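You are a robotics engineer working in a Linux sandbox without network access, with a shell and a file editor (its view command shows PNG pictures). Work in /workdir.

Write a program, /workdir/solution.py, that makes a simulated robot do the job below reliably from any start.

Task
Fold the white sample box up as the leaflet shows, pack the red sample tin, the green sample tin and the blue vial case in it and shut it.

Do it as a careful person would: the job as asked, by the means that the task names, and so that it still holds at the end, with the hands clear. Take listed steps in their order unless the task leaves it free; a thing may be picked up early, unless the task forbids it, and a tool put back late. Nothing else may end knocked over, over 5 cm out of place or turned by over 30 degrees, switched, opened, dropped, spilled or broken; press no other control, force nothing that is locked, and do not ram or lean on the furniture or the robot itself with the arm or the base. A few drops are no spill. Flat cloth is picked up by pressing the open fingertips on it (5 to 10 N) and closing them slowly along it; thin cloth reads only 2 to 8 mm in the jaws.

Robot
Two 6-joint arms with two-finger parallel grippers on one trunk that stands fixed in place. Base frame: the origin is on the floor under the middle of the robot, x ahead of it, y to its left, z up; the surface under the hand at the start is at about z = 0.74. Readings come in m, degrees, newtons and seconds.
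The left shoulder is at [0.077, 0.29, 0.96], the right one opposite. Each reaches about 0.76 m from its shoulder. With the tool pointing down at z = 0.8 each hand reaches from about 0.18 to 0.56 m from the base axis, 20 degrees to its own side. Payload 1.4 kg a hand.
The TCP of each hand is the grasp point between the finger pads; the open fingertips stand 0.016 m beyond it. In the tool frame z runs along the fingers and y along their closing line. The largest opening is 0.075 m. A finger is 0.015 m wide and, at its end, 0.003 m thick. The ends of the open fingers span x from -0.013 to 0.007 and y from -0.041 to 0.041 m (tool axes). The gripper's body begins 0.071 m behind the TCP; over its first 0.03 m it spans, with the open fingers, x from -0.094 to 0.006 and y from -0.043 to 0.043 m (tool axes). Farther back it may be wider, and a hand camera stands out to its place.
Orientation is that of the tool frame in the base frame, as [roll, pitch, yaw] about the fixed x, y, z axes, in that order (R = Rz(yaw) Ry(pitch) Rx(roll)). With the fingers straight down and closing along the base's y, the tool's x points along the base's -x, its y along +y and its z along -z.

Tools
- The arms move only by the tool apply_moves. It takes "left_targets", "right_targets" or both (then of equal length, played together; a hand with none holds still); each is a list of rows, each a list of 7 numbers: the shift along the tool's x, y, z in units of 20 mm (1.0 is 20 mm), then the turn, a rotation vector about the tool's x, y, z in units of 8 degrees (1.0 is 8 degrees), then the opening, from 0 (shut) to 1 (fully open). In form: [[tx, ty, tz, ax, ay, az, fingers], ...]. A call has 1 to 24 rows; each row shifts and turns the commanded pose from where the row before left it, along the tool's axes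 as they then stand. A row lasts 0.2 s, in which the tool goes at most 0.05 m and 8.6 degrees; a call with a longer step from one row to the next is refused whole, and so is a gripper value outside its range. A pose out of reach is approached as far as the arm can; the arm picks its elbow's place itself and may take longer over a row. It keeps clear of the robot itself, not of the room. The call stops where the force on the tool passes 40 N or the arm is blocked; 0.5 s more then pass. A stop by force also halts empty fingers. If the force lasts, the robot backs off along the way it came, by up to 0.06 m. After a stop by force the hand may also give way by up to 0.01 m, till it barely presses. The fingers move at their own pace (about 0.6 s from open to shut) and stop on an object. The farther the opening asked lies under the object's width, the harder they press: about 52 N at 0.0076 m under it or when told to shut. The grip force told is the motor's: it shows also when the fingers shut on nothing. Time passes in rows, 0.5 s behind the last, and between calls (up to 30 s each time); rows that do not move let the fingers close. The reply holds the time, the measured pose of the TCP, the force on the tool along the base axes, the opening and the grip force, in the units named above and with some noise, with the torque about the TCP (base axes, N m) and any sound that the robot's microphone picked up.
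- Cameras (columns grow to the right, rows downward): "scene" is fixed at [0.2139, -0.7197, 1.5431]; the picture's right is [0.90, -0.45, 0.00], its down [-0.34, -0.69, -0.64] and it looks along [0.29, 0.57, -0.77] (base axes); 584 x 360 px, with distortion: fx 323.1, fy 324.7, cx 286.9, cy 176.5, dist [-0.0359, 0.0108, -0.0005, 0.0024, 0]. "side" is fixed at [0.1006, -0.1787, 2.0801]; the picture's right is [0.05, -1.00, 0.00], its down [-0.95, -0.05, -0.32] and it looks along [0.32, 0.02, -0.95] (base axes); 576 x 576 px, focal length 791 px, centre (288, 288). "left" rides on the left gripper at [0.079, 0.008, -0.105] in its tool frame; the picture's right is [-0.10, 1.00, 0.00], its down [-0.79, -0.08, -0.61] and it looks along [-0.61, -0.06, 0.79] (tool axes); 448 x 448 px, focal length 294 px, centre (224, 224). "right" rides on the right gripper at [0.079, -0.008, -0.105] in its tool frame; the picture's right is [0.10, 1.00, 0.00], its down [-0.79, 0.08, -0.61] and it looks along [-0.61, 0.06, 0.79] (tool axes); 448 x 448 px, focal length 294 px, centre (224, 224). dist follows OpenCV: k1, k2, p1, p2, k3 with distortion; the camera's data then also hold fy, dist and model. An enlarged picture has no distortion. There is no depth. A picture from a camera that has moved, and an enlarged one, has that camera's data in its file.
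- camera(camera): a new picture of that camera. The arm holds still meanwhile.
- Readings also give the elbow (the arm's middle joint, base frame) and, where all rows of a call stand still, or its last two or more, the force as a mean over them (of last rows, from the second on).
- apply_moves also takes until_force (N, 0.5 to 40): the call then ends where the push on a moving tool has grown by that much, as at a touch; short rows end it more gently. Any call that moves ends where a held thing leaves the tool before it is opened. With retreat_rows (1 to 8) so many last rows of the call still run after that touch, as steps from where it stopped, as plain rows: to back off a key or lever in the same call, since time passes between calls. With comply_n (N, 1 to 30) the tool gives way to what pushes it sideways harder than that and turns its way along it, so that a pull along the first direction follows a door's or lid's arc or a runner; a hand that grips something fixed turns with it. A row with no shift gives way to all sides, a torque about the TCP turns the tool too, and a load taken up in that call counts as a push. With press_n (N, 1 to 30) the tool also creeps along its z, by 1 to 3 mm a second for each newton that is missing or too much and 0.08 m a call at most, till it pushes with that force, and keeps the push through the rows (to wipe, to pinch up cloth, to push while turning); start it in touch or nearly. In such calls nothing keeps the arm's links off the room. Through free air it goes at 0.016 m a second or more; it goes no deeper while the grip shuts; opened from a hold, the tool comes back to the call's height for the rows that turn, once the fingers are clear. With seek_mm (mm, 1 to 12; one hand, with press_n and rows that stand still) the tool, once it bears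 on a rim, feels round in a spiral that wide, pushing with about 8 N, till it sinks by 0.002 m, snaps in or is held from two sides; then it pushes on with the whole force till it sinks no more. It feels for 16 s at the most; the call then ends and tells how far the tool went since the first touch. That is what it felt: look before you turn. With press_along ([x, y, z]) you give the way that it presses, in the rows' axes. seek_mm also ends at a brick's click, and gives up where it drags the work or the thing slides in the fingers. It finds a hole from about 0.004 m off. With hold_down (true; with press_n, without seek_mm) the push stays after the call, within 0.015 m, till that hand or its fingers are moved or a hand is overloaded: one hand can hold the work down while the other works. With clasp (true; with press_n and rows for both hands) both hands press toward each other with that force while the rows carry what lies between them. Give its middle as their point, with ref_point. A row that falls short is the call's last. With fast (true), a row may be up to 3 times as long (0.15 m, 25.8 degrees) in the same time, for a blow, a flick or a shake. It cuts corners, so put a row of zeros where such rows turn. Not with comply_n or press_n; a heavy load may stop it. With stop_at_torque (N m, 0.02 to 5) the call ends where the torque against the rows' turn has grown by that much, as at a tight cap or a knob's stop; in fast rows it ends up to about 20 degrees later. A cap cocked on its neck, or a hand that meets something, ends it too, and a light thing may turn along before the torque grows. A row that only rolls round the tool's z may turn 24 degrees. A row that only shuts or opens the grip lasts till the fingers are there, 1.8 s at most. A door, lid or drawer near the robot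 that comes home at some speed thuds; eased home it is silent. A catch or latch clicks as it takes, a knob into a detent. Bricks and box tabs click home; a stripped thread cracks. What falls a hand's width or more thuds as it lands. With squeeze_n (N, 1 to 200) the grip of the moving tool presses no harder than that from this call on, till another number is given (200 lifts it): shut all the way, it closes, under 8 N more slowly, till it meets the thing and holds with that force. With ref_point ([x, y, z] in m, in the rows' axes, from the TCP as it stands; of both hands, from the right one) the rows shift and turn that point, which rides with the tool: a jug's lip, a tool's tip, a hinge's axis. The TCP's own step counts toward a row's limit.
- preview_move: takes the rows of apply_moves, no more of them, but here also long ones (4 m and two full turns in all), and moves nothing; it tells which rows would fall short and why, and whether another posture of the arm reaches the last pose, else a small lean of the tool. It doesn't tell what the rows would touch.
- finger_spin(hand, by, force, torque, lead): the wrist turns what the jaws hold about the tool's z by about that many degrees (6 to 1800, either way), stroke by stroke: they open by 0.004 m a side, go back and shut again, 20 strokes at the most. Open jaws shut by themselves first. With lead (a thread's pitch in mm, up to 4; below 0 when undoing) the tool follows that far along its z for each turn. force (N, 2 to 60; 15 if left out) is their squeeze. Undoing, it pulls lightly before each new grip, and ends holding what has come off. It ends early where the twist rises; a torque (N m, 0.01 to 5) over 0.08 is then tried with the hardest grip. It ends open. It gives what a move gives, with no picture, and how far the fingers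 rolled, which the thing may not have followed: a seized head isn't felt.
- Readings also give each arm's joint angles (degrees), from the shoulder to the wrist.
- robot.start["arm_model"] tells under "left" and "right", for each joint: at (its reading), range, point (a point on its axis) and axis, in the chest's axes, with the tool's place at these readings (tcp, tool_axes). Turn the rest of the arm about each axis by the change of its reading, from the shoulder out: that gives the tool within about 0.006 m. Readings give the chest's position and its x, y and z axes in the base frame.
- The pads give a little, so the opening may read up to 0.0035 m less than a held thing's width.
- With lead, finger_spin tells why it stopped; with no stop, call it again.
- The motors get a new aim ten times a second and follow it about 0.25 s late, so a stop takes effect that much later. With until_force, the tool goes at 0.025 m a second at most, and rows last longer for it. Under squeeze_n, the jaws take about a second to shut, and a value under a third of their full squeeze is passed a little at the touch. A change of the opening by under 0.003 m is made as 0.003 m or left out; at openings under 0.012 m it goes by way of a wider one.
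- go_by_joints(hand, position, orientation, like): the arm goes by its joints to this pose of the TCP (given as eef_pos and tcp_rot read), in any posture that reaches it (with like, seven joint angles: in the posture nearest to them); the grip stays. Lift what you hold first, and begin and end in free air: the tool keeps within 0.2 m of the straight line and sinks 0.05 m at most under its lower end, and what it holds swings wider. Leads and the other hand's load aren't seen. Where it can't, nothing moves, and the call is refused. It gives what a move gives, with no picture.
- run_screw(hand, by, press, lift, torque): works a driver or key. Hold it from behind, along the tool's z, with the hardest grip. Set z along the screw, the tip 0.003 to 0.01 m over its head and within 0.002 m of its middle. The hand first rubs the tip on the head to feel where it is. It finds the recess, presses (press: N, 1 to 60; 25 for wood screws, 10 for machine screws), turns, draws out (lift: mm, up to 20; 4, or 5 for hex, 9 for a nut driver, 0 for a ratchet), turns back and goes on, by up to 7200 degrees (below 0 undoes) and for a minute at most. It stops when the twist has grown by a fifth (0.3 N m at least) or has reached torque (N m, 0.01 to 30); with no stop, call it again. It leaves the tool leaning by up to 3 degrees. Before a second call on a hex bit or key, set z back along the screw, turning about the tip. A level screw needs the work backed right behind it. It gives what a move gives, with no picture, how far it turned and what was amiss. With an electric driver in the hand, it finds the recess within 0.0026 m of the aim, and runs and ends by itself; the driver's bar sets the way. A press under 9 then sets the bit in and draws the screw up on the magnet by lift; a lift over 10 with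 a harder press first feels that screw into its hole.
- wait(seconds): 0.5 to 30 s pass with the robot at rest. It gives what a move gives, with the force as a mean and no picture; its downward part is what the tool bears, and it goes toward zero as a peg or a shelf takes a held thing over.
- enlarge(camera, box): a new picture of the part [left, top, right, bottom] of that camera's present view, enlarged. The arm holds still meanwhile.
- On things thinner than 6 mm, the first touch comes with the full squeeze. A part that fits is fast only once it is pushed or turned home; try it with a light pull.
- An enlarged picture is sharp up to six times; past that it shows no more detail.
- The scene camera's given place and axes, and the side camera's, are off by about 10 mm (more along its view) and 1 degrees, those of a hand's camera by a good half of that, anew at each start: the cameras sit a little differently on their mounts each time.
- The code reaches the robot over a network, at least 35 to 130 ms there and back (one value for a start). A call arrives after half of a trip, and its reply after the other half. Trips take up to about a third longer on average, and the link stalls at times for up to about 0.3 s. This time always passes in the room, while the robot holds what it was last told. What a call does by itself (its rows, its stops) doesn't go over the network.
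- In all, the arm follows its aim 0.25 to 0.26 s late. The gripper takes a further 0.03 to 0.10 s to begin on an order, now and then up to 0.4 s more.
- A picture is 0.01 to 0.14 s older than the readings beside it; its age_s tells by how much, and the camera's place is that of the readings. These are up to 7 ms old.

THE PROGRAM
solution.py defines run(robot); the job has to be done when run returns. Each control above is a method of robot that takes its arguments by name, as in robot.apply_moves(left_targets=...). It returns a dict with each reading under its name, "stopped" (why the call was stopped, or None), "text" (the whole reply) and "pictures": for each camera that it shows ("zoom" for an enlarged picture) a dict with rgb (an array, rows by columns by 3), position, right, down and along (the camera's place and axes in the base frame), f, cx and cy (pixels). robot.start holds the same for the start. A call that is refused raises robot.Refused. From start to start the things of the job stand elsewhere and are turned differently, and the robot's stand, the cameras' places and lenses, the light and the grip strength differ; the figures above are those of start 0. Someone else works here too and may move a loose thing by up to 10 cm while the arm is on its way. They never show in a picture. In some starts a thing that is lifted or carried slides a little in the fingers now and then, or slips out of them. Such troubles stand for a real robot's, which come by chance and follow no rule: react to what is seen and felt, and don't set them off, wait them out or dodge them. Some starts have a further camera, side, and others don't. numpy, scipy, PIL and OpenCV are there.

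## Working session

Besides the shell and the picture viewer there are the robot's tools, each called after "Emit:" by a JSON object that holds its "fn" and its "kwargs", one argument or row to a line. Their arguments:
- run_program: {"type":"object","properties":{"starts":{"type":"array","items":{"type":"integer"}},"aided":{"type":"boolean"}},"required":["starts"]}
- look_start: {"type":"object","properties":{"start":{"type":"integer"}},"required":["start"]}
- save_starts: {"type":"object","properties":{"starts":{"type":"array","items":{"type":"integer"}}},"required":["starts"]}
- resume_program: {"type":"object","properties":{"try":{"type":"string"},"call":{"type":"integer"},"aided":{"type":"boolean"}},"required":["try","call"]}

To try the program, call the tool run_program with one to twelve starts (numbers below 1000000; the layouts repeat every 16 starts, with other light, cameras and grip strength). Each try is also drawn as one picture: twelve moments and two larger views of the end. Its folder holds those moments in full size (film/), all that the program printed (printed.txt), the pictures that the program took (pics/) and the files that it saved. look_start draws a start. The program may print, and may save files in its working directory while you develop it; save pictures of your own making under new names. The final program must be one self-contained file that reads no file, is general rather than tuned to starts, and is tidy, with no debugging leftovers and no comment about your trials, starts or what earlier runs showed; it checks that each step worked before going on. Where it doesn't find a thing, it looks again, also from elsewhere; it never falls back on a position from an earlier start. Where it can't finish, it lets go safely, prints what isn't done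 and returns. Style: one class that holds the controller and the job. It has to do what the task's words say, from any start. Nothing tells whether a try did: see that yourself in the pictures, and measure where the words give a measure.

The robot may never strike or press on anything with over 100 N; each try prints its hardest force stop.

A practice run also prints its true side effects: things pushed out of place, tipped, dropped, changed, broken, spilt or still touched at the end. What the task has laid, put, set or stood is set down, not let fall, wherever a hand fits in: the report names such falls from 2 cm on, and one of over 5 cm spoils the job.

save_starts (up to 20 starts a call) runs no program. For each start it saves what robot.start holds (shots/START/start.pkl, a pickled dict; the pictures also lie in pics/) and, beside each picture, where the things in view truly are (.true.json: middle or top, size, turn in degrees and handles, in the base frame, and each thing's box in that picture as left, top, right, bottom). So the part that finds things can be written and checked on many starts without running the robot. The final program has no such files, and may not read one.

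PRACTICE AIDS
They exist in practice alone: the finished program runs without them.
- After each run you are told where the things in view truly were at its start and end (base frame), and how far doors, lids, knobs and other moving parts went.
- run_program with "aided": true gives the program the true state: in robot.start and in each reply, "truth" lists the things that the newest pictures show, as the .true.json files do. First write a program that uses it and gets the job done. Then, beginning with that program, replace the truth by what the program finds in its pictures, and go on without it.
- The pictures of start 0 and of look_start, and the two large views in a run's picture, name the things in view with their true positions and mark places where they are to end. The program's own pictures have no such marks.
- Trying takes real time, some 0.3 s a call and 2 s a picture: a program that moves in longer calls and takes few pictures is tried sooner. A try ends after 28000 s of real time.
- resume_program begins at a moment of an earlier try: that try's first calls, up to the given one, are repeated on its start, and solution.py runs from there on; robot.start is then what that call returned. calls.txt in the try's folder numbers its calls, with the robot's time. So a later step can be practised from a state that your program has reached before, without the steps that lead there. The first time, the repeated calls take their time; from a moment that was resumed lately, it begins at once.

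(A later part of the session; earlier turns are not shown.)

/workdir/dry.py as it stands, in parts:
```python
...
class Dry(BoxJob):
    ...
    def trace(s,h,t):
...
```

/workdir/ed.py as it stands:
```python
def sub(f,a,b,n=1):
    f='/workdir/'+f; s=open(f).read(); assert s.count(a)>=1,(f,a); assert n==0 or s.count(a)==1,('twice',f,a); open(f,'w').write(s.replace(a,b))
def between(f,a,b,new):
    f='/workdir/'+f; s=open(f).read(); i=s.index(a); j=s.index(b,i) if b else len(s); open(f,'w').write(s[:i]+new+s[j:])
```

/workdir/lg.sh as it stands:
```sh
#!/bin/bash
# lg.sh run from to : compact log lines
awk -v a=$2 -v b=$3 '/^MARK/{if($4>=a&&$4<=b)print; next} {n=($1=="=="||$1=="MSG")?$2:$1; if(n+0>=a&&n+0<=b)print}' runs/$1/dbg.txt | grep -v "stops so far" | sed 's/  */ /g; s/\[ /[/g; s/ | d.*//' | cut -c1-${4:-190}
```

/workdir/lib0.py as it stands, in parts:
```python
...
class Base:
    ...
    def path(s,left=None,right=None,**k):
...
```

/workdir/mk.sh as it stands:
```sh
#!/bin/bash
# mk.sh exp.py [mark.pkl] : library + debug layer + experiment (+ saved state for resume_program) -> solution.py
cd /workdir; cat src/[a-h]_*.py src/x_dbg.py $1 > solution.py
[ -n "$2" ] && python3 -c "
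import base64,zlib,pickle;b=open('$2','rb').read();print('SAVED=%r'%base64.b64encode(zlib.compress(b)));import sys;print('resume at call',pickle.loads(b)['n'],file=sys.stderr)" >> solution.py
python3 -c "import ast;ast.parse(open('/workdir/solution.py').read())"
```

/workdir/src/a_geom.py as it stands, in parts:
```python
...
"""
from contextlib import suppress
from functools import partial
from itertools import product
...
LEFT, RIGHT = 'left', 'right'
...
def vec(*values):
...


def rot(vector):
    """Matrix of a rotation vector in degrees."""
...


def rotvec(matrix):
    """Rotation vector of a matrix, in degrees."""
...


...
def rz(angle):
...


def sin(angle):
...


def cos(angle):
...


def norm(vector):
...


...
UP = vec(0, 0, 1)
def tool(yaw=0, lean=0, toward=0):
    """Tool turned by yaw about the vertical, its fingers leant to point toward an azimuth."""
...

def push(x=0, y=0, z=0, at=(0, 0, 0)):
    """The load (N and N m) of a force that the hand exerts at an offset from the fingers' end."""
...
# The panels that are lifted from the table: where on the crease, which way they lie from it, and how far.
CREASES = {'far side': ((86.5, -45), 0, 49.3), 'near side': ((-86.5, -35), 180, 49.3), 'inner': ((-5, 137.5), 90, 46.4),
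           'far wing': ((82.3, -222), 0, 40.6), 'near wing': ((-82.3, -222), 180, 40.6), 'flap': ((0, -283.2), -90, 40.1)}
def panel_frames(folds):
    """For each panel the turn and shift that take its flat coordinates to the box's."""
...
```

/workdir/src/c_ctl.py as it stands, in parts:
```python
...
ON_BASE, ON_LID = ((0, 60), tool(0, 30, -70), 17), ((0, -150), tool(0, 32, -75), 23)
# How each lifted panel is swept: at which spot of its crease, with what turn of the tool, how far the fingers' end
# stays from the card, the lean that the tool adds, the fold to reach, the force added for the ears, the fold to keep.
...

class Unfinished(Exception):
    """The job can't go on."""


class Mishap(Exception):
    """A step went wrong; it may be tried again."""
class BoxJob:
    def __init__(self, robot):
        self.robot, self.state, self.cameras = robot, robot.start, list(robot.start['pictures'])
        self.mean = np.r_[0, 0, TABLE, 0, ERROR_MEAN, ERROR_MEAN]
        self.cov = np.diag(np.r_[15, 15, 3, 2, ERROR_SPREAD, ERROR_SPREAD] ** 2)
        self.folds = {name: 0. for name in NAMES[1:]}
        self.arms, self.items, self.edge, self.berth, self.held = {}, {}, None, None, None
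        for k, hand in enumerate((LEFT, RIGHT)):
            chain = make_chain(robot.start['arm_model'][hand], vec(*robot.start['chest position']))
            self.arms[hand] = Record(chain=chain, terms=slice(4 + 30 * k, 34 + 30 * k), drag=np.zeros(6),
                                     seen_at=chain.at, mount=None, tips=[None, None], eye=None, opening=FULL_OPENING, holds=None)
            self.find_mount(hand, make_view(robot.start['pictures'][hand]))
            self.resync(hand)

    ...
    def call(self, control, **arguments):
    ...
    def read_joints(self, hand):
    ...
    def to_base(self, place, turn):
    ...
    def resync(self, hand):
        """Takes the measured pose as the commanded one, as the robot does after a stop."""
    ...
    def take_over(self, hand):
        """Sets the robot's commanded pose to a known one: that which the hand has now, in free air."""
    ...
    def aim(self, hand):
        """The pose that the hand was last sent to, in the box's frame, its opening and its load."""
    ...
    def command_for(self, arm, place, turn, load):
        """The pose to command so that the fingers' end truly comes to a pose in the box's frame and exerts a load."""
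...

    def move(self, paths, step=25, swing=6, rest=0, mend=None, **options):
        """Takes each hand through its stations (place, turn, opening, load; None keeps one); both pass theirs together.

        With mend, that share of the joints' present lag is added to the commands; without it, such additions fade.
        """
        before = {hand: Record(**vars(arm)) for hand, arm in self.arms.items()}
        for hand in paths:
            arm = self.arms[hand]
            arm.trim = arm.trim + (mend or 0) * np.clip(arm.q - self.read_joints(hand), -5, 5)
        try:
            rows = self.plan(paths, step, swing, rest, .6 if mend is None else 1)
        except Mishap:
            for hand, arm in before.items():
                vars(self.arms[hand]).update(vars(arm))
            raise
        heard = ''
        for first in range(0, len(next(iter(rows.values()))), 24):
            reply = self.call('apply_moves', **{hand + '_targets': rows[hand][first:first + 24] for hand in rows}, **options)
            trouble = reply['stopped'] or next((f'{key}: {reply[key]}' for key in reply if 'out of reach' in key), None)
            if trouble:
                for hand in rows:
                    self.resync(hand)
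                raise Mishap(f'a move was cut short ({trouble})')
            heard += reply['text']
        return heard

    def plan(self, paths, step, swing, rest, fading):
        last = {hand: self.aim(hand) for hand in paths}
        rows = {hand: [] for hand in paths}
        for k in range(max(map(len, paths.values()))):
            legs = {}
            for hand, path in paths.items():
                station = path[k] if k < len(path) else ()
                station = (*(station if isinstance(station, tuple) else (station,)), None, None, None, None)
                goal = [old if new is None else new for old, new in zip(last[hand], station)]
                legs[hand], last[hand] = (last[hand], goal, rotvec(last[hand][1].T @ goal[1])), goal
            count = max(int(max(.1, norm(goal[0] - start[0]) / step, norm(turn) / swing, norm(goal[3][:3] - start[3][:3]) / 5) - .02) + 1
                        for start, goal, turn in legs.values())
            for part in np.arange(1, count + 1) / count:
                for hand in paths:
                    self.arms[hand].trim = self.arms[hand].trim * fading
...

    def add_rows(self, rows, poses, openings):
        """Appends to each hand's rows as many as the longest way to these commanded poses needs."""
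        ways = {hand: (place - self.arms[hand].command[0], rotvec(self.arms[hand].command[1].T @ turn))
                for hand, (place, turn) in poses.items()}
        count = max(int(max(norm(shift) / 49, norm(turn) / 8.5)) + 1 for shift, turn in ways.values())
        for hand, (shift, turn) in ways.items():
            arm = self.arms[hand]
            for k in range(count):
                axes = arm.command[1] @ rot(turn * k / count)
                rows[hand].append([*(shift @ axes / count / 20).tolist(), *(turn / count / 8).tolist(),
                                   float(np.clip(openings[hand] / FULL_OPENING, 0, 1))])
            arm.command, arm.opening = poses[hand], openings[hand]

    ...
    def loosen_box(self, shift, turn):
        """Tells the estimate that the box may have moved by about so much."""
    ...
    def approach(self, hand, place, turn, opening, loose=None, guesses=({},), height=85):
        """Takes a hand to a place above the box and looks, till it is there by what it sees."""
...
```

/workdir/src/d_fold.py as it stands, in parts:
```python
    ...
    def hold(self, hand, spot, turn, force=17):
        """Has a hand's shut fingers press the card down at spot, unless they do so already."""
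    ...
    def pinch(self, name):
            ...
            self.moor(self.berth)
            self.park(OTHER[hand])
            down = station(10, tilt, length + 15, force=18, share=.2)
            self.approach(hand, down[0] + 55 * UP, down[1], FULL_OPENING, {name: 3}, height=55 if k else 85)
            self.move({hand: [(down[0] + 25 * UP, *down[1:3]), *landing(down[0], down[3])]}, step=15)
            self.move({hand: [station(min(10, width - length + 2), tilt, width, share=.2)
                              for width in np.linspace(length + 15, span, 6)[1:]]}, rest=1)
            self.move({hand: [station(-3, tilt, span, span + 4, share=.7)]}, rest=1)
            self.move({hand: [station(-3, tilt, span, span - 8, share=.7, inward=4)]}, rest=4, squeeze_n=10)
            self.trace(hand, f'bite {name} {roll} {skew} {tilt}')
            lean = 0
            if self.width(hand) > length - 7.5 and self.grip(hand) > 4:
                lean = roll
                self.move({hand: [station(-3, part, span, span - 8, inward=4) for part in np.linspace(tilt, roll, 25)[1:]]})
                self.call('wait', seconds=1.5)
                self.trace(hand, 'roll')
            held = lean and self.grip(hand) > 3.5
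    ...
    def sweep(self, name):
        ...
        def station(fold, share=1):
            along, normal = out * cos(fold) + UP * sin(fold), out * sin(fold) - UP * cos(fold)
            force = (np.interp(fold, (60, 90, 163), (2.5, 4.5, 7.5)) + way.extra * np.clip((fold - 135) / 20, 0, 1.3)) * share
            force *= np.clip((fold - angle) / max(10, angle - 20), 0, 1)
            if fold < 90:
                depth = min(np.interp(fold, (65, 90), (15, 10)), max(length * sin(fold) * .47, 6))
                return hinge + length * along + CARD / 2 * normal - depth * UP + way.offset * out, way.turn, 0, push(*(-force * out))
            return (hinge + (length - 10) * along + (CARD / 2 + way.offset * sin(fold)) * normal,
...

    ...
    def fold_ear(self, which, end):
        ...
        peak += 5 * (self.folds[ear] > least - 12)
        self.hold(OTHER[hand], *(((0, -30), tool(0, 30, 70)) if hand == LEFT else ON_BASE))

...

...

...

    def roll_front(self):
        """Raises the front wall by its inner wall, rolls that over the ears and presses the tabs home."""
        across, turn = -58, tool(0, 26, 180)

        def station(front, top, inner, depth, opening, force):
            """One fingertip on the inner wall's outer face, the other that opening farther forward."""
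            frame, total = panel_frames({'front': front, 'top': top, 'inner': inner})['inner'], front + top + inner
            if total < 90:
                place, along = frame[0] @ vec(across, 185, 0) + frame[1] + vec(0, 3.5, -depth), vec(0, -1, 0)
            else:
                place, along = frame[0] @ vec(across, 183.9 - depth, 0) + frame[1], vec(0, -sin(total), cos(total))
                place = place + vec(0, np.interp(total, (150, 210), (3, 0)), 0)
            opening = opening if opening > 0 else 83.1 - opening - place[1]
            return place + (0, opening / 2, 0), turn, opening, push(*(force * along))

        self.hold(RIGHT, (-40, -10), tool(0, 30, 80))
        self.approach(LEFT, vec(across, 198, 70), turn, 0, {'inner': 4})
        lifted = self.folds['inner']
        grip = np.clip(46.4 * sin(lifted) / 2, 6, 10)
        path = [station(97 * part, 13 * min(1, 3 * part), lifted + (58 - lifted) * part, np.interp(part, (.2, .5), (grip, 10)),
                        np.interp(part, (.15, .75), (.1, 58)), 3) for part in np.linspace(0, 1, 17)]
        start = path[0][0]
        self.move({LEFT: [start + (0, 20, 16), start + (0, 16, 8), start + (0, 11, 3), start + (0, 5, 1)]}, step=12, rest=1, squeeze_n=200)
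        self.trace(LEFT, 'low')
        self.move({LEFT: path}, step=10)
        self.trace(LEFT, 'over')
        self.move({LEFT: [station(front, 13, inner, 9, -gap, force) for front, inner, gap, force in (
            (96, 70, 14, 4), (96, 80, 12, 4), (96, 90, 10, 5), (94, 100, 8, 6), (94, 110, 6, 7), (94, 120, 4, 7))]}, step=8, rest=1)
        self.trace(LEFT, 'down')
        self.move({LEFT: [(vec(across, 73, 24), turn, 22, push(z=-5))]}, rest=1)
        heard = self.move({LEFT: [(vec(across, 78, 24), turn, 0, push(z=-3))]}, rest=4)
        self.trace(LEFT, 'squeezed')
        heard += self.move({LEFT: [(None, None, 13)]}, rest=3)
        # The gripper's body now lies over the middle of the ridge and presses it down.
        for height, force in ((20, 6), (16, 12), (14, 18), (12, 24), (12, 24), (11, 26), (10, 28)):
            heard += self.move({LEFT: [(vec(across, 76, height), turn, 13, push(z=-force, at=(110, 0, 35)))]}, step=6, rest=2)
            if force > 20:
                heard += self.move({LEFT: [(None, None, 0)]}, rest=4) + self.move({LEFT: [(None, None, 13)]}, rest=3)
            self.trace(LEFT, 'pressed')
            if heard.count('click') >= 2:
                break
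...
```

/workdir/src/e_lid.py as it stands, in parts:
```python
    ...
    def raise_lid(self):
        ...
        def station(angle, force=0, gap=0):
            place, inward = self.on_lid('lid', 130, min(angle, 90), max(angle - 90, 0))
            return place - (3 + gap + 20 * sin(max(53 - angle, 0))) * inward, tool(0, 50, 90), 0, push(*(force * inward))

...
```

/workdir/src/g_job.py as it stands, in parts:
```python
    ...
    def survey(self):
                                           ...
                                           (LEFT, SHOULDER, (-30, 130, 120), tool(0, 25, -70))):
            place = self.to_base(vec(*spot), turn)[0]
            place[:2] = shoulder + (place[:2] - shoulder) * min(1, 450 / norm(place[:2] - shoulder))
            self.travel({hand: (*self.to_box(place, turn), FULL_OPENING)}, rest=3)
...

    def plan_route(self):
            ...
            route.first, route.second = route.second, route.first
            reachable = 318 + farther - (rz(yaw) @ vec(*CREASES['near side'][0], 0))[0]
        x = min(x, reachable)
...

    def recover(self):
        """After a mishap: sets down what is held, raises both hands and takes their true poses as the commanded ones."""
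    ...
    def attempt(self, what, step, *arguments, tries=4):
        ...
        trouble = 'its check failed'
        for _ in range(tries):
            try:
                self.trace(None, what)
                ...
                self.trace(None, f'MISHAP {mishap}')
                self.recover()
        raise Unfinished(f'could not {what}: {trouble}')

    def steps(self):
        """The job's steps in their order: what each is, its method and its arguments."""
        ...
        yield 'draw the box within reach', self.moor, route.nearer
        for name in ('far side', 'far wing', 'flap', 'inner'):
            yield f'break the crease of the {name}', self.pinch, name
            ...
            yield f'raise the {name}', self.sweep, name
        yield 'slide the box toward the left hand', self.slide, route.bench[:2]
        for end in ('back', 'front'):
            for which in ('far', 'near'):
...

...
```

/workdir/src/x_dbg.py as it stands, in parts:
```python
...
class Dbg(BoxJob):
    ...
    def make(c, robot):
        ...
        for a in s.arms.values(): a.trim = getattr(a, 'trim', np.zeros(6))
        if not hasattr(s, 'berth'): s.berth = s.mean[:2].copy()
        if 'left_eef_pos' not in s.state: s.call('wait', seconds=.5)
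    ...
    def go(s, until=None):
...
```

```bash
cd /workdir && python3 - <<'E'
exec(open('ed.py').read())
sub('src/a_geom.py',"from contextlib import suppress\n","import re\nfrom contextlib import suppress\n")
between('src/c_ctl.py',"    def move(self, paths","    def add_rows(",'''    def move(self, paths, step=25, swing=6, rest=0, mend=None, **options):
        """Takes each hand through its stations (place, turn, opening, load; None keeps one); both pass theirs together.

        With mend, that share of the joints' present lag is added to the commands; without it, such additions fade.
        Returns the replies' text, which tells what was heard.
        """
        before = {hand: Record(**vars(arm)) for hand, arm in self.arms.items()}
        paths = {hand: self.complete(hand, path, max(map(len, paths.values()))) for hand, path in paths.items()}
        for hand in paths if mend else ():
            arm = self.arms[hand]
            arm.trim = .75 * arm.trim + mend * np.clip(arm.q - self.read_joints(hand), -5, 5)
        try:
            rows, ends = self.plan(paths, step, swing, rest, 1 if mend else .6)
        except Mishap:
            for hand, arm in before.items():
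                vars(self.arms[hand]).update(vars(arm))
            raise
        heard = ''
        for first in range(0, ends[-1], 24):
            reply = self.call('apply_moves', **{hand + '_targets': rows[hand][first:first + 24] for hand in rows}, **options)
            heard += reply['text']
            trouble = reply['stopped'] or next((f'{key}: {reply[key]}' for key in reply if 'out of reach' in key), None)
            if trouble:
                for hand in rows:
                    self.resync(hand)
                left = re.search(r'row (\\d+).*left the tool', trouble)
                if not left or self.held:
                    raise Mishap(f'a move was cut short ({trouble})')
                # The robot also stops where a panel of the box passes out from between the fingers.
                done = np.searchsorted(ends[:-1], first + int(left[1]))
                return heard + self.move({hand: path[done + 1:] for hand, path in paths.items()}, step, swing, rest, mend, **options)
        return heard

    def complete(self, hand, path, count):
        """The hand's present aim, then that many stations with nothing left out."""
        stations = [self.aim(hand)]
        for station in [*path, *[()] * (count - len(path))]:
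            station = (*(station if isinstance(station, tuple) else (station,)), None, None, None, None)
            stations.append(tuple(old if new is None else new for old, new in zip(stations[-1], station)))
        return stations

    def plan(self, paths, step, swing, rest, fading):
        """Each hand's rows for complete paths, and after how many of them each station is reached."""
        rows, ends = {hand: [] for hand in paths}, []
        for k in range(1, max(map(len, paths.values()))):
            legs = {hand: (path[k - 1], path[k], rotvec(path[k - 1][1].T @ path[k][1])) for hand, path in paths.items()}
            openings = {hand: path[k][2] for hand, path in paths.items()}
            count = max(int(max(.1, norm(goal[0] - start[0]) / step, norm(turn) / swing, norm(goal[3][:3] - start[3][:3]) / 5) - .02) + 1
                        for start, goal, turn in legs.values())
            for part in np.arange(1, count + 1) / count:
                for hand in paths:
                    self.arms[hand].trim = self.arms[hand].trim * fading
                self.add_rows(rows, openings, {hand: self.command_for(
                    self.arms[hand], start[0] + (goal[0] - start[0]) * part, start[1] @ rot(turn * part),
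                    start[3] + (goal[3] - start[3]) * part) for hand, (start, goal, turn) in legs.items()})
            ends.append(max(map(len, rows.values())))
        for _ in range(rest):
            self.add_rows(rows, openings, {hand: self.arms[hand].command for hand in paths})
        return rows, [*ends[:-1], ends[-1] + rest]

''')
sub('src/c_ctl.py',"def add_rows(self, rows, poses, openings):","def add_rows(self, rows, openings, poses):")
# sweeps
between('src/c_ctl.py',"# How each lifted panel is swept","\n\nclass Unfinished",'''# How each lifted panel is swept: at which spot of its crease, with what turn of the tool, how far the fingers' end stays
# from the card, the lean that the tool adds, the first force, the fold to reach, the force added for the ears, the fold
# to keep, and how the card is held meanwhile.
SWEEPS = {name: Record(**dict(zip(('spot', 'turn', 'offset', 'lean', 'effort', 'peak', 'extra', 'least', 'holder'), way)))
          for name, *way in (('near side', (-86.5, -35), tool(80, 3, 0), 4, 0, 4.5, 154, 9, 85, ON_BASE),
                             ('far side', (86.5, -45), tool(0, 18, 50), 8, 20, 2.5, 160, 9, 85, ON_BASE),
                             ('near wing', (-82.3, -215), tool(80, 20, 45), 2.5, 0, 5.5, 161, 0, 93, ON_LID),
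                             ('far wing', (82.3, -205), tool(0, 18, 50), 8, 20, 2.5, 160, 0, 93, ON_LID),
                             ('flap', (0, -283.2), tool(0, 10, 90), 3, 0, 2.5, 116, 0, 58, ON_LID))}
WALL = 'front', 'top', 'inner'
''')
sub('src/d_fold.py',"            force = (np.interp(fold, (60, 90, 163), (2.5, 4.5, 7.5)) + way.extra * np.clip((fold - 135) / 20, 0, 1.3)) * share\n            force *= np.clip((fold - angle) / max(10, angle - 20), 0, 1)\n",
"            force = np.interp(fold, (60, 90, 163), (way.effort, max(way.effort, 4.5), 7.5)) + way.extra * np.clip((fold - 135) / 20, 0, 1.3)\n            force *= share * np.clip((fold - angle) / max(10, angle - 20), 0, 1)\n")
sub('src/a_geom.py',"'inner': ((-5, 137.5), 90, 46.4)","'inner': ((-10, 137.5), 90, 46.4)")
sub('src/d_fold.py',"rest=4, squeeze_n=10)","rest=4, squeeze_n=10 + 1.5 * k)")
sub('src/d_fold.py',"(((0, -30), tool(0, 30, 70)) if hand == LEFT else ON_BASE)","(((0, -150), tool(0, 20, 70), 20) if hand == LEFT else ON_BASE)")
sub('src/e_lid.py',"inward, tool(0, 50, 90), 0, push","inward, tool(0, 50, 80), 0, push")
sub('src/g_job.py',"reachable = 318 + farther - (rz(yaw)","reachable = max(318 + .6 * yaw, self.edge + 26) - (rz(yaw)")
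sub('src/g_job.py',"for name in ('far side', 'far wing', 'flap', 'inner'):","for name in ('far side', 'far wing', 'flap'):")
sub('src/g_job.py',"        yield 'slide the box toward the left hand', self.slide, route.bench[:2]\n","        yield 'bring the box toward the left hand', self.carry, 'near side', route.bench\n        yield 'break the crease of the inner wall', self.pinch, 'inner'\n")
sub('src/g_job.py',"        for _ in range(tries):\n","        for self.round in range(tries):\n")
sub('src/g_job.py',"                self.recover()\n        raise Unfinished","                self.recover()\n                if \"robot's body\" in str(mishap):\n                    self.berth = self.mean[:2] + (18, 0)\n        raise Unfinished")
sub('src/g_job.py',"            place = self.to_base(vec(*spot), turn)[0]\n","            place = self.to_base(spot + vec(0, -30 * self.round, 10 * self.round), turn)[0]\n")
sub('src/c_ctl.py',"        self.arms, self.items, self.edge, self.berth, self.held = {}, {}, None, None, None\n","        self.arms, self.items, self.edge, self.berth, self.held, self.round = {}, {}, None, None, None, 0\n")
E
./lg.sh 070_start0 255 300 170; ./lg.sh 070_start13 255 300 170
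```

```text
256 ear held l [-76.1 117.6 30.5] e [-0.1 2.9 -0.5] r [-0. 0.5 -1.8] F [-2.8 0. -0.1] w 2.4 g 21 fs=85 inner=20 nbe=92 nfe=18
258 ear peak l [-70.9 41.8 32.6] e [-1. -2.2 1.6] r [-1.1 -0.1 -1.9] F [3.2 -5. -1.3] w 2.4 g 22 fs=85 inner=20 nbe=92 nfe=156
261 look l ok 158 - 18 dp [0.1 -1.2 0.2] dr [-0.2 -0.2 -0.3] nfe=90(34, 5) ns=91(14, 3)
MARK 23 call 261 t=513
== 261 t=513 roll the front wall over the ears fs=85 inner=20 nbe=92
265 look r ok 227 - 19 dp [-0.1 1.4 -0.6] dr [-0.3 0.1 0.1] 
268 look l ok 107 - 35 dp [2.4 -1.6 0.2] dr [-0.5 -0.6 0.2] inner=17(19, 8)
269 low l [-54. 195.1 8.2] e [4. 3.2 -0. ] r [-0.1 0.2 -1.8] F [-3.7 1.3 1.7] w 0.0 g 36 fs=85 inner=20 nbe=92
270 over l [-51.9 71.1 64.6] e [6.1 2. -1. ] r [-1.3 -1. -1.2] F [-3. 5.8 3.6] w 57.4 g 0 fs=85 inner=68 nbe=92 top=14
271 down l [-51.2 78. 28.2] e [6.8 9.7 -2.5] r [0.5 -1.5 -2.6] F [0.2 -3.4 7.6] w 37.8 g 2 fs=87 inner=131 nbe=92 top=16
273 squeezed l [-52.1 77.9 25.2] e [6.3 -0.1 1.7] r [-1.3 -1. -0.7] F [2.7 -2.8 1.4] w 8.8 g 39 fs=88 inner=124 nbe=92 top=53
 MSG 275 stopped in row 3 (left hand): the held thing left the tool; the commanded pose is now the measured one
== 275 t=541 MISHAP a move was cut short (stopped in row 3 (left hand): the held thing left the tool; the commanded pose is now the measured one) fs=88 inner=122 nbe=92 t
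== 281 t=548 roll the front wall over the ears fs=88 front=51 inner=72 nbe=92 top=24
284 look r ok 116 - 88 dp [0.7 -2.4 0.1] dr [0. -0.1 0.2] 
287 look l BAD 4 - 147 dp [-0.1 0.1 -0.1] dr [0. 0. -0.] inner=17(0, 28)
== 287 t=561 MISHAP the box is not where it was fs=88 front=51 inner=72 nbe=92 top=24
== 293 t=570 roll the front wall over the ears fs=88 front=51 inner=72 nbe=92 top=24
296 look r ok 113 - 74 dp [-0.5 1. 0.1] dr [0. -0.1 0.2] 
299 look l BAD 5 - 146 dp [-0.1 0.1 -0.1] dr [0. 0. -0.] inner=17(0, 27)
== 299 t=579 MISHAP the box is not where it was fs=88 front=51 inner=72 nbe=92 top=24
256 ear peak l [68.1 47.2 26.7] e [-1.8 3.1 -4.3] r [0. 0.8 -0.7] F [-6.3 7.1 0.1] w 2.6 g 22 ffe=153 inner=21 nbe=93 nfe=-38
259 look l ok 96 - 14 dp [-0. -2.4 -0.3] dr [-0.2 0.1 -0. ] ffe=89(21, 14) fs=86(23, 0)
MARK 22 call 259 t=515
== 259 t=515 fold in the near front ear fs=86 inner=21 nbe=93 nfe=-38
261 look l ok 123 - 4 dp [1.4 -0.8 -0.8] dr [-0.2 0.5 0. ] ns=89(13, 0) nfe=-38(28, 4)
264 ear held l [-81.3 118.9 30.8] e [-0. 3.1 -0.2] r [0.3 0.1 -0.5] F [-3.2 0.9 -0.4] w 2.2 g 23 fs=86 inner=21 nbe=93 nfe=8
267 ear peak l [-66.9 37.4 34.2] e [3. -6.6 3.2] r [-1.3 -1.1 -0.4] F [3.2 -4. 0. ] w 2.2 g 23 fs=86 inner=21 nbe=93 nfe=154
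270 look l ok 151 - 12 dp [-2.5 0.6 0.2] dr [0.1 -0.2 0.2] nfe=89(35, 3) ns=91(13, 2)
MARK 23 call 270 t=543
== 270 t=543 roll the front wall over the ears fs=86 inner=21 nbe=93
274 look r ok 205 - 33 dp [0.5 0.4 -0.8] dr [-0.2 -0. -0.5] 
277 look l ok 87 - 18 dp [0.4 -2. 2.4] dr [-0.3 0.1 0.3] inner=21(13, 1)
278 low l [-57.1 192.8 10.4] e [0.9 1.9 0.6] r [-0.1 0.3 -0.7] F [-4.6 2.3 2.7] w 0.0 g 36 fs=86 inner=21 nbe=93
279 over l [-57.1 69.6 65.5] e [0.9 0.5 -0.1] r [-0.9 0.5 -0.1] F [-5.1 5.3 3.7] w 58.2 g 0 fs=86 inner=67 nbe=93 top=16
280 down l [-55.3 78.4 27.2] e [2.7 10.1 -3.5] r [1.4 -0.4 -1.3] F [-1.4 -3.7 7.3] w 37.8 g 2 fs=88 inner=133 nbe=93 top=18
282 squeezed l [-55.7 77.3 24.9] e [3. -0.8 1.9] r [-1. -0.8 -0.6] F [5.6 -4.3 1.8] w 8.6 g 35 inner=124 nbe=93 top=54
284 pressed l [-57.7 76. 24.7] e [0. -1.6 4.1] r [-0.4 0.2 -0.4] F [-6.6 3.6 10.4] w 11.5 g 4 inner=123 nbe=93 top=51
285 pressed l [-57.2 75.3 23.2] e [0.7 -0.8 7.2] r [-0.4 -0. -0.6] F [-2. 1.1 17.2] w 11.5 g 4 inner=122 nbe=93 top=52
286 pressed l [-57.4 75. 22. ] e [0. -0.7 7.8] r [-0.3 0.1 -0.7] F [-0.3 1.6 23. ] w 11.7 g 4 inner=118 nbe=93 top=56
 MSG 289 heard: click, click
289 pressed l [-59.8 77.4 13.9] e [-1.8 1.4 1.9] r [-0.1 0.3 -0.9] F [-1.8 0.6 29.1] w 12.6 g 0 nbe=93
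MARK 24 call 291 t=584
== 291 t=584 fold the near wing nbe=93
295 look l ok 100 - 3 dp [0.7 1.6 -3.3] dr [0.8 0. -0.6] 
298 look r ok 139 - 9 dp [1.1 0.2 0.3] dr [0.5 -0.1 0.8] nw=22(44, 0)
299 high r [-138.1 -214.6 14.8] e [0.7 0.7 -0.1] r [-0.2 0.3 -0. ] F [-3.3 0.1 1.2] w 0.0 g 36 fw=29 flap=28 nbe=93 nw=23
300 low r [-126.7 -215.2 10. ] e [0.2 -0.2 0.7] r [-0.1 -0.4 0.2] F [-2. -0.1 0.8] w 0.0 g 37 fw=29 flap=28 nbe=93 nw=23
```

```bash
cd /workdir && python3 - <<'E'
exec(open('ed.py').read())
between('src/d_fold.py',"    def roll_front(self):",None,'''    def roll_front(self):
        """Raises the front wall by its inner wall, rolls that over the ears and presses the tabs home."""
        def station(front, top, inner, depth, opening, force):
            """One fingertip on the inner wall's outer face, the other that opening (or, below 0, that gap) before the wall."""
            frame, total = panel_frames({'front': front, 'top': top, 'inner': inner})['inner'], front + top + inner
            if total < 90:
                place, along = frame[0] @ vec(ROLL_X, 185, 0) + frame[1] + vec(0, 3.5, -depth), vec(0, -1, 0)
            else:
                place, along = frame[0] @ vec(ROLL_X, 183.9 - depth, 0) + frame[1], vec(0, -sin(total), cos(total))
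                place = place + vec(0, np.interp(total, (150, 210), (3, 0)), 0)
            opening = opening if opening > 0 else 83.1 - opening - place[1]
            return place + (0, opening / 2, 0), ROLL_TURN, opening, push(*(force * along))

        self.hold(RIGHT, (-40, -10), tool(0, 30, 80))
        if self.folds['front'] > 0:     # the wall has been rolled before, and has sprung back or stuck
            self.approach(LEFT, vec(ROLL_X, 165, 105), ROLL_TURN, 0, dict.fromkeys(WALL, 4), [dict(zip(WALL, folds)) for folds in (
                (51, 24, 72), (53, 6, 72), (53, 6, 50), (53, 6, 32), (28, 4, 24), (4, 2, 18), (88, 52, 122), (88, 15, 105))], 105)
        else:
            self.approach(LEFT, vec(ROLL_X, 198, 70), ROLL_TURN, 0, {'inner': 4})
        front, top, inner = (self.folds[name] for name in WALL)
        if front < 75:
            parts = np.linspace(max(front, 0) / 97, 1, 17 - int(front / 7))
            grip = np.clip(46.4 * sin(inner) / 2, 6, 10)
            path = [station(97 * part, max(top, 13 * min(1, 3 * part)), np.interp(part, parts[[0, -1]], (inner, max(inner, 58))),
                            np.interp(part, (.2, .5), (grip, 10)), np.interp(part, (.15, .75), (.1, 58)), 3) for part in parts]
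            start = path[0][0]
            self.folds['front'] = max(front, 1)
            self.move({LEFT: [(start + (0, 20, 16), None, path[0][2]), start + (0, 16, 8), start + (0, 11, 3), start + (0, 5, 1)]},
                      step=12, rest=1, squeeze_n=200)
            self.trace(LEFT, 'low')
            self.move({LEFT: path}, step=10)
            self.trace(LEFT, 'over')
            self.move({LEFT: [station(front, 13, fold, 9, -gap, force) for front, fold, gap, force in (
                (96, 70, 14, 4), (96, 80, 12, 4), (96, 90, 10, 5), (94, 100, 8, 6), (94, 110, 6, 7), (94, 120, 4, 7))
                if fold + 13 > top + inner - 3]}, step=8, rest=1)
            self.trace(LEFT, 'down')
        else:
            self.move({LEFT: [(vec(ROLL_X, 66, 105), None, 50), vec(ROLL_X, 66, 45), vec(ROLL_X, 66, 30)]}, step=12, squeeze_n=200)
        return self.press_tabs()

    def press_tabs(self):
        """Squeezes the rolled wall, which stands between the left hand's fingers, and presses it down till its tabs click."""
        self.move({LEFT: [(vec(ROLL_X, 73, 24), ROLL_TURN, 22, push(z=-5))]}, rest=1)
        heard = self.move({LEFT: [(vec(ROLL_X, 78, 24), ROLL_TURN, 0, push(z=-3))]}, rest=4)
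        self.trace(LEFT, 'squeezed')
        heard += self.move({LEFT: [(None, None, 13)]}, rest=3)
        # The gripper's body now lies over the middle of the ridge and presses it down.
        for height, force in ((20, 6), (16, 12), (14, 18), (12, 24), (12, 24), (11, 26), (10, 28)):
            heard += self.move({LEFT: [(vec(ROLL_X, 76, height), ROLL_TURN, 13, push(z=-force, at=(110, 0, 35)))]}, step=6, rest=2)
            if force > 20:
                heard += self.move({LEFT: [(None, None, 0)]}, rest=4) + self.move({LEFT: [(None, None, 13)]}, rest=3)
            self.trace(LEFT, 'pressed')
            if heard.count('click') >= 2:
                break
        self.move({LEFT: [(None, None, 30, push())]}, rest=2)
        self.move({LEFT: [self.aim(LEFT)[0] + 60 * UP]})
        self.loosen_box(3, 1.5)
        if heard.count('click') < 2:
            return False
        self.folds.update(dict.fromkeys((*WALL, 'far side', 'near side', 'far front ear', 'near front ear'), 89.5))
        return True
''')
sub('src/c_ctl.py',"WALL = 'front', 'top', 'inner'\n","# The panels of the double front wall, and where along it and with what turn the left hand rolls it.\nWALL, ROLL_X, ROLL_TURN = ('front', 'top', 'inner'), -58, tool(0, 26, 180)\n")
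sub('src/x_dbg.py',"        if not hasattr(s, 'berth')","        s.round = 0\n        if not hasattr(s, 'berth')")
E
cat > exp/k1.py <<'E'


def run(robot):
    s = Dbg.make(robot); s.n = 281
    for h in s.arms: s.take_over(h); s.arms[h].holds = None
    s.folds['front'] = 1
    s.go(until=24)
E
./mk.sh exp/k1.py runs/070_start0/mark_23.pkl; time python3 dry.py 2 0 2 4 8 9 13
```

```text
== layout 0 [ 515.  -199.1] -14.0 edge 312
  draw the blank near                True low 1 ('L6', ([-86., 395.,  96.])) gap 521 wx 393 15s [ 425. -199.]
  break the crease of the near side  True low 3 ('R3', ([-107.,  -35.,   37.])) gap 404 wx 327 24s bite near side 46 16 -3.5
  break the crease of the near wing  True low 2 ('R3', ([-100., -222.,   34.])) gap 407 wx 330 24s bite near wing 46 0 -3.5
  break the crease of the inner wall True low 10 ('L3', ([-10., 157.,  36.])) gap 317 wx 332 27s bite inner 46 8 -2
  raise the lid                      True low 2 ('R3', ([   0., -184.,  188.])) gap 243 wx 413 45s
  total 747
== layout 2 [ 460.1 -202.6] -344.0 edge 312
  raise the near side                True low 1 ('R3', ([-108.,  -35.,   36.])) gap 112 wx 276 64s bite near side 44 0 -3.5
  break the crease of the near wing  True low 2 ('R3', ([-100., -222.,   34.])) gap 391 wx 344 24s bite near wing 46 0 -3.5
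  break the crease of the inner wall True low 10 ('L3', ([-10., 157.,  36.])) gap 318 wx 332 27s bite inner 46 8 -2
  raise the lid                      True low 2 ('R3', ([   0., -184.,  188.])) gap 243 wx 413 45s
  total 746
== layout 4 [ 445.6 -242.6] -337.0 edge 262
  raise the near side                True low 3 ('R3', ([-107.,  -35.,   37.])) gap 111 wx 258 64s bite near side 46 0 -3.5
  break the crease of the near wing  True low 5 ('R3', ([-100., -222.,   34.])) gap 373 wx 327 24s bite near wing 46 0 -3.5
  break the crease of the far side   True low -1 ('R6', ([109., -45.,  85.])) gap 365 wx 330 24s
  break the crease of the far wing   True low -1 ('R6', ([109., -45.,  85.])) gap 386 wx 375 24s
  break the crease of the inner wall True low 12 ('L3', ([-10., 157.,  36.])) gap 319 wx 321 26s bite inner 46 8 -2
  total 742
== layout 8 [507.  -41.4] -331.0 edge 312
  find the blank                     True low 1 ('R6', ([-48., -38., 120.])) gap 261 wx 340 11s
  raise the near side                True low 1 ('R3', ([-109.,  -35.,   34.])) gap 110 wx 275 64s bite near side 38 0 -3.5
  break the crease of the near wing  True low 2 ('R3', ([-100., -222.,   34.])) gap 391 wx 344 24s bite near wing 46 0 -3.5
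  break the crease of the inner wall True low 10 ('L3', ([-10., 157.,  36.])) gap 317 wx 332 27s bite inner 46 8 -2
  fold the near wing                 True low 2 ('L3', ([-57.,  78.,  85.])) gap 158 wx 250 36s
  raise the lid                      True low 2 ('R3', ([   0., -184.,  188.])) gap 243 wx 413 45s
  total 720
== layout 9 [ 388.9 -339.7] -6.0 edge 212
  break the crease of the near side  True low 6 ('R3', ([-107.,  -35.,   37.])) gap 384 wx 309 24s bite near side 46 16 -3.5
  break the crease of the near wing  True low 5 ('R3', ([-100., -222.,   34.])) gap 389 wx 312 24s bite near wing 46 0 -3.5
  break the crease of the inner wall True low 12 ('L3', ([-10., 157.,  36.])) gap 319 wx 321 26s bite inner 46 8 -2
  total 730
== layout 13 [ 433.1 -218. ] -30.0 edge 212
  break the crease of the near side  True low 6 ('R3', ([-107.,  -35.,   37.])) gap 383 wx 309 24s bite near side 46 16 -3.5
  break the crease of the near wing  True low 5 ('R3', ([-100., -222.,   34.])) gap 389 wx 312 24s bite near wing 46 0 -3.5
  break the crease of the inner wall True low 12 ('L3', ([-10., 157.,  36.])) gap 319 wx 321 26s bite inner 46 8 -2
  total 739resume at call 261

real	0m49.885s
user	0m49.869s
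sys	0m0.104s
```

Emit:
{"fn": "resume_program", "kwargs": {
  "try": "070_start0",
  "call": 281,
  "aided": true
}}

```text
start 0: the program ran to its end; ended at 784 s after 116 calls; force stops 3, the hardest at 40 N; side effects: shipper is still touched; picture: runs/071_start0/film.png
truly, at the start (base frame, m): white sample box middle [0.515, -0.199, 0.741], turned 166.0 degrees; red sample tin middle [0.554, 0.121, 0.75], turned 42.0 degrees; white sample box inside top [0.515, -0.201, 0.743], turned 166.0 degrees; green sample tin middle [0.47, 0.084, 0.75], turned 9.0 degrees; blue vial case middle [0.654, 0.147, 0.75], turned -45.0 degrees; white sample box right side middle [0.407, -0.172, 0.741], turned to 0.0 degrees (shut 90.0, open 0.0); white sample box right front ear middle [0.434, -0.068, 0.741], turned to -0.0 degrees (shut 90.0, open 0.0); white sample box right back ear middle [0.382, -0.274, 0.741], turned to 0.0 degrees (shut 90.0, open 0.0); white sample box front wall middle [0.541, -0.096, 0.741], turned to -0.0 degrees (shut 90.0, open 0.0); white sample box wall top middle [0.548, -0.069, 0.741], turned to -0.0 degrees (shut 90.0, open 0.0); white sample box inner wall middle [0.555, -0.042, 0.741], turned to 0.0 degrees (shut 90.0, open 0.0); white sample box back wall middle [0.489, -0.302, 0.741], turned to -0.0 degrees (shut 90.0, open 0.0); white sample box right lid wing middle [0.366, -0.378, 0.741], turned to 0.0 degrees (shut 90.0, open 0.0); white sample box lid middle [0.464, -0.4, 0.741], turned to 0.0 degrees (shut 90.0, open 0.0); white sample box left side middle [0.623, -0.226, 0.741], turned to 0.0 degrees (shut 90.0, open 0.0); white sample box left front ear middle [0.649, -0.122, 0.741], turned to -0.0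 degrees (shut 90.0, open 0.0)
truly, at the end (base frame, m): white sample box middle [0.411, -0.013, 0.741], turned -176.0 degrees; red sample tin middle [0.517, 0.227, 0.75], turned 42.0 degrees; white sample box inside top [0.411, -0.015, 0.743], turned -176.0 degrees; green sample tin middle [0.359, 0.251, 0.75], turned 8.0 degrees; blue vial case middle [0.654, 0.147, 0.75], turned -45.0 degrees; white sample box right side middle [0.323, -0.019, 0.766], turned to 86.0 degrees (shut 90.0, open 0.0); white sample box right front ear middle [0.346, 0.06, 0.768], turned to 90.4 degrees (shut 90.0, open 0.0); white sample box right back ear middle [0.356, -0.095, 0.768], turned to 91.9 degrees (shut 90.0, open 0.0); white sample box inner wall middle [0.403, 0.097, 0.78], turned to 16.1 degrees (shut 90.0, open 0.0); white sample box front wall middle [0.403, 0.092, 0.748], turned to 15.8 degrees (shut 90.0, open 0.0); white sample box wall top middle [0.402, 0.114, 0.758], turned to 97.6 degrees (shut 90.0, open 0.0); white sample box back wall middle [0.418, -0.119, 0.741], turned to 0.1 degrees (shut 90.0, open 0.0); white sample box left front ear middle [0.462, 0.07, 0.766], turned to 88.3 degrees (shut 90.0, open 0.0); white sample box left back ear middle [0.475, -0.087, 0.766], turned to 90.4 degrees (shut 90.0, open 0.0); white sample box left side middle [0.497, -0.007, 0.766], turned to 89.6 degrees (shut 90.0, open 0.0); white sample box lid middle [0.425, -0.22, 0.742], turned to -0.1 degrees (shut 90.0, open 0.0)
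truly, parts that move: white sample box right side turns from 90 (shut) to 0 (open) degrees: 0 at the start, 0 to 159.3 on the way, 86 at the end; white sample box right front ear turns from 90 (shut) to 0 (open) degrees: -0 at the start, -73 to 156.2 on the way, 90.4 at the end; white sample box right back ear turns from 90 (shut) to 0 (open) degrees: 0 at the start, -72.9 to 159.3 on the way, 91.9 at the end; white sample box front wall turns from 90 (shut) to 0 (open) degrees: -0 at the start, -1.1 to 90.7 on the way, 15.8 at the end; white sample box wall top turns from 90 (shut) to 0 (open) degrees: -0 at the start, -1.3 to 161 on the way, 97.6 at the end; white sample box inner wall turns from 90 (shut) to 0 (open) degrees: 0 at the start, -21.3 to 130.7 on the way, 16.1 at the end; white sample box back wall turns from 90 (shut) to 0 (open) degrees: -0 at the start, -1.6 to 0.3 on the way, 0.1 at the end; white sample box right lid wing turns from 90 (shut) to 0 (open) degrees: 0 at the start, 0 to 47.8 on the way, 22 at the end
  308 roll the front wall over the ears MISHAP a move was cut short (stopped in row 3 (left hand): the arm was blocked; the commanded pose is now the measured one)
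  314 again: roll the front wall over the ears
  339 roll the front wall over the ears MISHAP a move was cut short (stopped in row 3 (left hand): the arm was blocked; the commanded pose is now the measured one)
  345 again: roll the front wall over the ears
  362 roll the front wall over the ears MISHAP a move was cut short (stopped in row 1 (left hand): the arm was blocked; the commanded pose is now the measured one)
  368 again: roll the front wall over the ears
FAILED 397 23 could not roll the front wall over the ears: a move was cut short (stopped in row 1 (left hand): the arm was blocked; the commanded pose is now the measured one) front=16 inner=16 nbe=92 ns=86 top=98 | d [ 4.2 1.8 -2.5 0.4] t0
```

```bash
cd /workdir && ./lg.sh 071_start0 280 400 200
```

```text
MARK 23 call 283 t=550
== 283 t=550 roll the front wall over the ears fs=88 front=51 inner=72 nbe=92 top=24
286 look r ok 117 - 90 dp [0.8 -0.9 -0.4] dr [-0.1 -0.1 0.3] 
289 look l ok 43 - 54 dp [1.2 -0.9 0.8] dr [-0.4 -0.3 0.3] front=50(9, 2) top=24(0, 0) inner=72(25, 37)
290 low l [-57.5 110. 67.1] e [-0.4 -0.6 -0.5] r [0.1 0.2 -0.1] F [-5.1 3.9 0.5] w 36.1 g 0 fs=88 front=51 inner=72 nbe=92 top=24
291 over l [-55.6 72.4 41.8] e [2.4 6.3 -7.5] r [0.8 -0.4 -0.4] F [-2.8 3. 1.6] w 58.7 g 0 front=76 inner=94 nbe=92 top=31
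292 down l [-55.5 94.4 29.3] e [2.5 26. -1.3] r [5.4 0.1 -0.8] F [-0. -1.3 7.9] w 48.4 g 50 ffe=87 front=48 inner=95 nbe=92 top=28
294 squeezed l [-56.5 93.5 27.6] e [2. 15.5 4.3] r [2.1 0.3 -0.9] F [6.5 -1.8 3.3] w 48.4 g 50 ffe=87 front=44 inner=96 nbe=92 top=28
296 pressed l [-57. 94.9 27. ] e [0.2 16.9 6.3] r [2.5 1.1 -1. ] F [-1.5 6.4 10. ] w 48.4 g 50 ffe=87 front=44 inner=97 nbe=92 top=28
297 pressed l [-57.7 94.5 25.6] e [0.3 18.5 9.6] r [2.6 1.4 -0.9] F [3.7 5.5 16.9] w 48.4 g 50 ffe=88 front=44 inner=97 nbe=92 top=28
298 pressed l [-59.3 95.4 24.3] e [-1.8 19.7 10.1] r [2.3 1.9 -0.8] F [12.7 1.8 24.7] w 48.2 g 49 ffe=87 front=43 inner=97 nbe=92 nfe=87 top=28
301 pressed l [-60.9 96.3 20.2] e [-2.9 20.3 8.2] r [2.2 2.7 -0.9] F [4.9 6. 29.3] w 48.2 g 49 front=42 inner=97 nbe=92 top=28
304 pressed l [-61. 96.3 20.2] e [-3. 20.3 8.2] r [2.3 2.8 -0.9] F [4.1 5.3 30.3] w 48.2 g 50 ffe=93 front=42 inner=97 nbe=92 nfe=93 top=28
307 pressed l [-61.8 96.5 19.2] e [-3.8 20.5 8.2] r [2.4 2.9 -0.8] F [5.6 4.8 30.7] w 48.2 g 49 ffe=95 front=42 inner=97 nbe=92 nfe=94 ns=91 top=28
 MSG 308 stopped in row 3 (left hand): the arm was blocked; the commanded pose is now the measured one
== 308 t=596 MISHAP a move was cut short (stopped in row 3 (left hand): the arm was blocked; the commanded pose is now the measured one) ffe=96 front=42 inner=99 nbe=92 nfe=94 ns=91 top=26
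== 314 t=603 roll the front wall over the ears front=45 inner=72 nbe=92 ns=91 top=24
317 look r ok 121 - 48 dp [0.1 1.1 -0.2] dr [-0.1 -0.1 -0.4] 
320 look l ok 63 - 35 dp [0.5 -0.9 0.6] dr [-0.2 -0.2 0.2] front=46(11, 0) top=23(0, 0) inner=71(42, 18)
321 low l [-56.5 113.2 67. ] e [0.6 -1.3 -1. ] r [0.1 0.2 0. ] F [-6.6 3.9 1.4] w 31.0 g 0 front=45 inner=72 nbe=92 ns=91 top=24
322 over l [-57.8 74.8 43.3] e [0.2 8.7 -7.1] r [1.3 -0.1 -0.3] F [-4.9 5. 3. ] w 56.5 g 0 front=64 inner=73 nbe=92 ns=91 top=25
323 down l [-57.1 94.6 30.6] e [0.9 26.3 -0. ] r [5.8 0.8 -0.9] F [2.3 -2.5 8.4] w 48.0 g 50 ffe=87 front=45 inner=95 nbe=92 ns=91 top=29
325 squeezed l [-57.8 94. 28.4] e [0.6 16. 5. ] r [2.7 0.8 -1. ] F [6.3 -1.8 3.8] w 48.0 g 50 ffe=87 front=41 inner=96 nbe=92 ns=91 top=29
327 pressed l [-58.5 95.4 28.1] e [-1.3 17.4 7.5] r [3. 1.3 -1. ] F [-2.1 7.4 9.4] w 47.7 g 49 ffe=87 front=41 inner=96 nbe=92 ns=91 top=29
328 pressed l [-58.8 95.3 26.8] e [-0.8 19.3 10.8] r [3.1 1.6 -0.9] F [2.8 6.4 18.1] w 47.7 g 49 ffe=87 front=41 inner=96 nbe=92 ns=91 top=29
329 pressed l [-59.2 95.4 25.9] e [-1.7 19.7 11.7] r [2.9 2.2 -0.9] F [7.2 4.4 24.4] w 47.7 g 49 ffe=87 front=40 inner=96 nbe=92 ns=91 top=29
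332 pressed l [-61.6 96.9 22.6] e [-3.6 20.9 10.6] r [2.4 2.6 -0.8] F [8.7 3.6 28.5] w 47.7 g 49 front=39 inner=97 nbe=92 ns=91 top=30
335 pressed l [-62. 97.1 22.1] e [-4. 21.1 10.1] r [2.4 2.7 -0.7] F [6.7 3.4 30.9] w 47.5 g 48 ffe=92 fs=91 front=39 inner=97 nbe=92 ns=92 top=30
338 pressed l [-62.8 97.5 19.8] e [-4.8 21.5 8.8] r [2.5 2.9 -0.7] F [3. 6.3 31.8] w 47.5 g 48 ffe=95 fs=91 front=38 inner=97 nbe=92 ns=92 top=29
 MSG 339 stopped in row 3 (left hand): the arm was blocked; the commanded pose is now the measured one
== 339 t=643 MISHAP a move was cut short (stopped in row 3 (left hand): the arm was blocked; the commanded pose is now the measured one) ffe=95 fs=91 front=39 inner=100 nbe=92 ns=92 top=26
== 345 t=651 roll the front wall over the ears front=43 inner=72 nbe=92 ns=92 top=24
348 look r ok 155 - 74 dp [0.5 1.9 -0.9] dr [-0.2 -0.2 -0.5] 
351 look l ok 60 - 32 dp [0.1 -0.2 0.3] dr [-0.1 -0.1 0.1] front=50(10, 0) top=5(1, 0) inner=71(39, 16)
352 low l [-57.7 117.7 74.5] e [-0.6 0.6 1.9] r [0.2 0.4 0.1] F [-5.8 3.5 0.8] w 35.0 g 0 front=43 inner=72 nbe=92 ns=92 top=24
353 over l [-55.2 75.8 54.1] e [2.8 8.6 -3. ] r [1.3 -0.3 -0. ] F [-4.3 6.1 2.6] w 59.2 g 1 front=57 inner=79 nbe=92 ns=92 top=24
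354 down l [-55.9 97.7 38.6] e [2.1 29.4 7.9] r [5.8 0.2 -1.9] F [4.6 -3.4 11.9] w 38.9 g 9 ffe=87 front=32 inner=86 nbe=92 nfe=86 top=42
356 squeezed l [-58.7 90.8 38.6] e [-0.4 12.8 15.1] r [4.8 -0. 1.8] F [5.2 -3.4 7.4] w 21.1 g 52 ffe=87 front=22 inner=-6 nbe=92 nfe=79 top=125
358 pressed l [-59. 92. 38.1] e [-1.9 14.1 17.4] r [5.2 0.9 1.8] F [-0.3 3.3 14.2] w 20.7 g 52 ffe=87 front=22 inner=-13 nbe=92 nfe=79 top=130
359 pressed l [-59.7 91.7 37.2] e [-1.7 15.7 21.2] r [5.3 1.3 2.1] F [4. 3.4 20.6] w 20.2 g 52 ffe=87 front=22 inner=-16 nbe=92 nfe=79 top=133
360 pressed l [-61.1 91.9 35.8] e [-3.6 16.2 21.5] r [4.7 2. 2.3] F [12.9 -0.6 27.8] w 20.2 g 52 ffe=87 front=22 inner=-21 nbe=92 nfe=79 top=138
 MSG 362 stopped in row 1 (left hand): the arm was blocked; the commanded pose is now the measured one
== 362 t=680 MISHAP a move was cut short (stopped in row 1 (left hand): the arm was blocked; the commanded pose is now the measured one) back=-2 ffe=87 front=22 inner=-21 nbe=92 nfe=79 top=138
== 368 t=688 roll the front wall over the ears ffe=87 front=35 inner=13 nbe=92 nfe=80 ns=86 top=81
371 look r ok 111 - 134 dp [4.8 1. -0.2] dr [0. 0.1 -0.8] 
374 look l ok 46 - 37 dp [-0.6 0.3 -0.1] dr [0.1 0.1 -0.1] front=53(0, 0) top=6(1, 0) inner=50(30, 24)
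375 low l [-57.4 124.7 80.8] e [0. -1.4 0. ] r [0.3 0.2 -0.1] F [-4. 1.8 0.6] w 38.1 g 0 ffe=87 front=35 inner=13 nbe=92 nfe=80 ns=86 top=81
376 over l [-52.7 66.4 56.2] e [5.3 -2.6 -9.4] r [-0.6 -1.3 0.2] F [-5.4 5.3 2. ] w 58.1 g 0 ffe=87 front=39 inner=20 nbe=92 nfe=81 ns=85
377 down l [-57.2 96. 19.5] e [0.8 27.7 -11.1] r [5.6 -0.3 -2.6] F [-0.6 -0.5 5.2] w 37.2 g 0 ffe=87 fs=92 inner=40 nbe=92 nfe=88 ns=91 top=112
379 squeezed l [-57.8 91.5 18.4] e [0.7 13.3 -4.6] r [3.7 -0.7 -1.2] F [6.3 -3.2 1.6] w 26.4 g 43 fs=91 inner=-10 nbe=92 ns=92 top=161
381 pressed l [-59.2 90.5 19. ] e [-2.1 12.6 -1.7] r [4.2 -0.1 -0.7] F [-5.7 4.2 8.1] w 23.1 g 52 fs=91 front=-1 inner=-8 nbe=92 top=161
382 pressed l [-59. 89.3 17.6] e [-1. 13.3 1.6] r [4.4 0.1 -0.7] F [-4.2 3.6 14.9] w 22.7 g 50 fs=92 inner=-9 nbe=92 top=161
383 pressed l [-59.1 88.5 16.9] e [-1.7 12.9 2.7] r [4.3 0.2 -0.7] F [3. 1. 21.5] w 22.4 g 48 fs=92 inner=-9 nbe=92 top=161
386 pressed l [-61.3 89. 16.4] e [-3.3 13. 4.4] r [3.4 1. -0.9] F [7.1 -1.9 28.4] w 22.0 g 46 fs=92 inner=-9 nbe=92 ns=88 top=161
389 pressed l [-61.7 88.9 16.8] e [-3.7 12.9 4.8] r [3.1 1.1 -0.7] F [6.2 -1.1 29.1] w 21.6 g 44 fs=92 inner=-9 nbe=92 ns=87 top=161
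392 pressed l [-63.6 89.3 14.5] e [-5.6 13.3 3.5] r [3.2 1.6 -0.7] F [6.4 -0.6 30.4] w 21.1 g 42 fs=92 inner=-9 nbe=92 ns=87 top=161
395 pressed l [-64.7 88.9 13.4] e [-6.7 12.9 3.4] r [3.1 2. -0.7] F [8.4 -2.4 32.5] w 20.0 g 52 fs=92 inner=-9 nbe=92 ns=86 top=161
```

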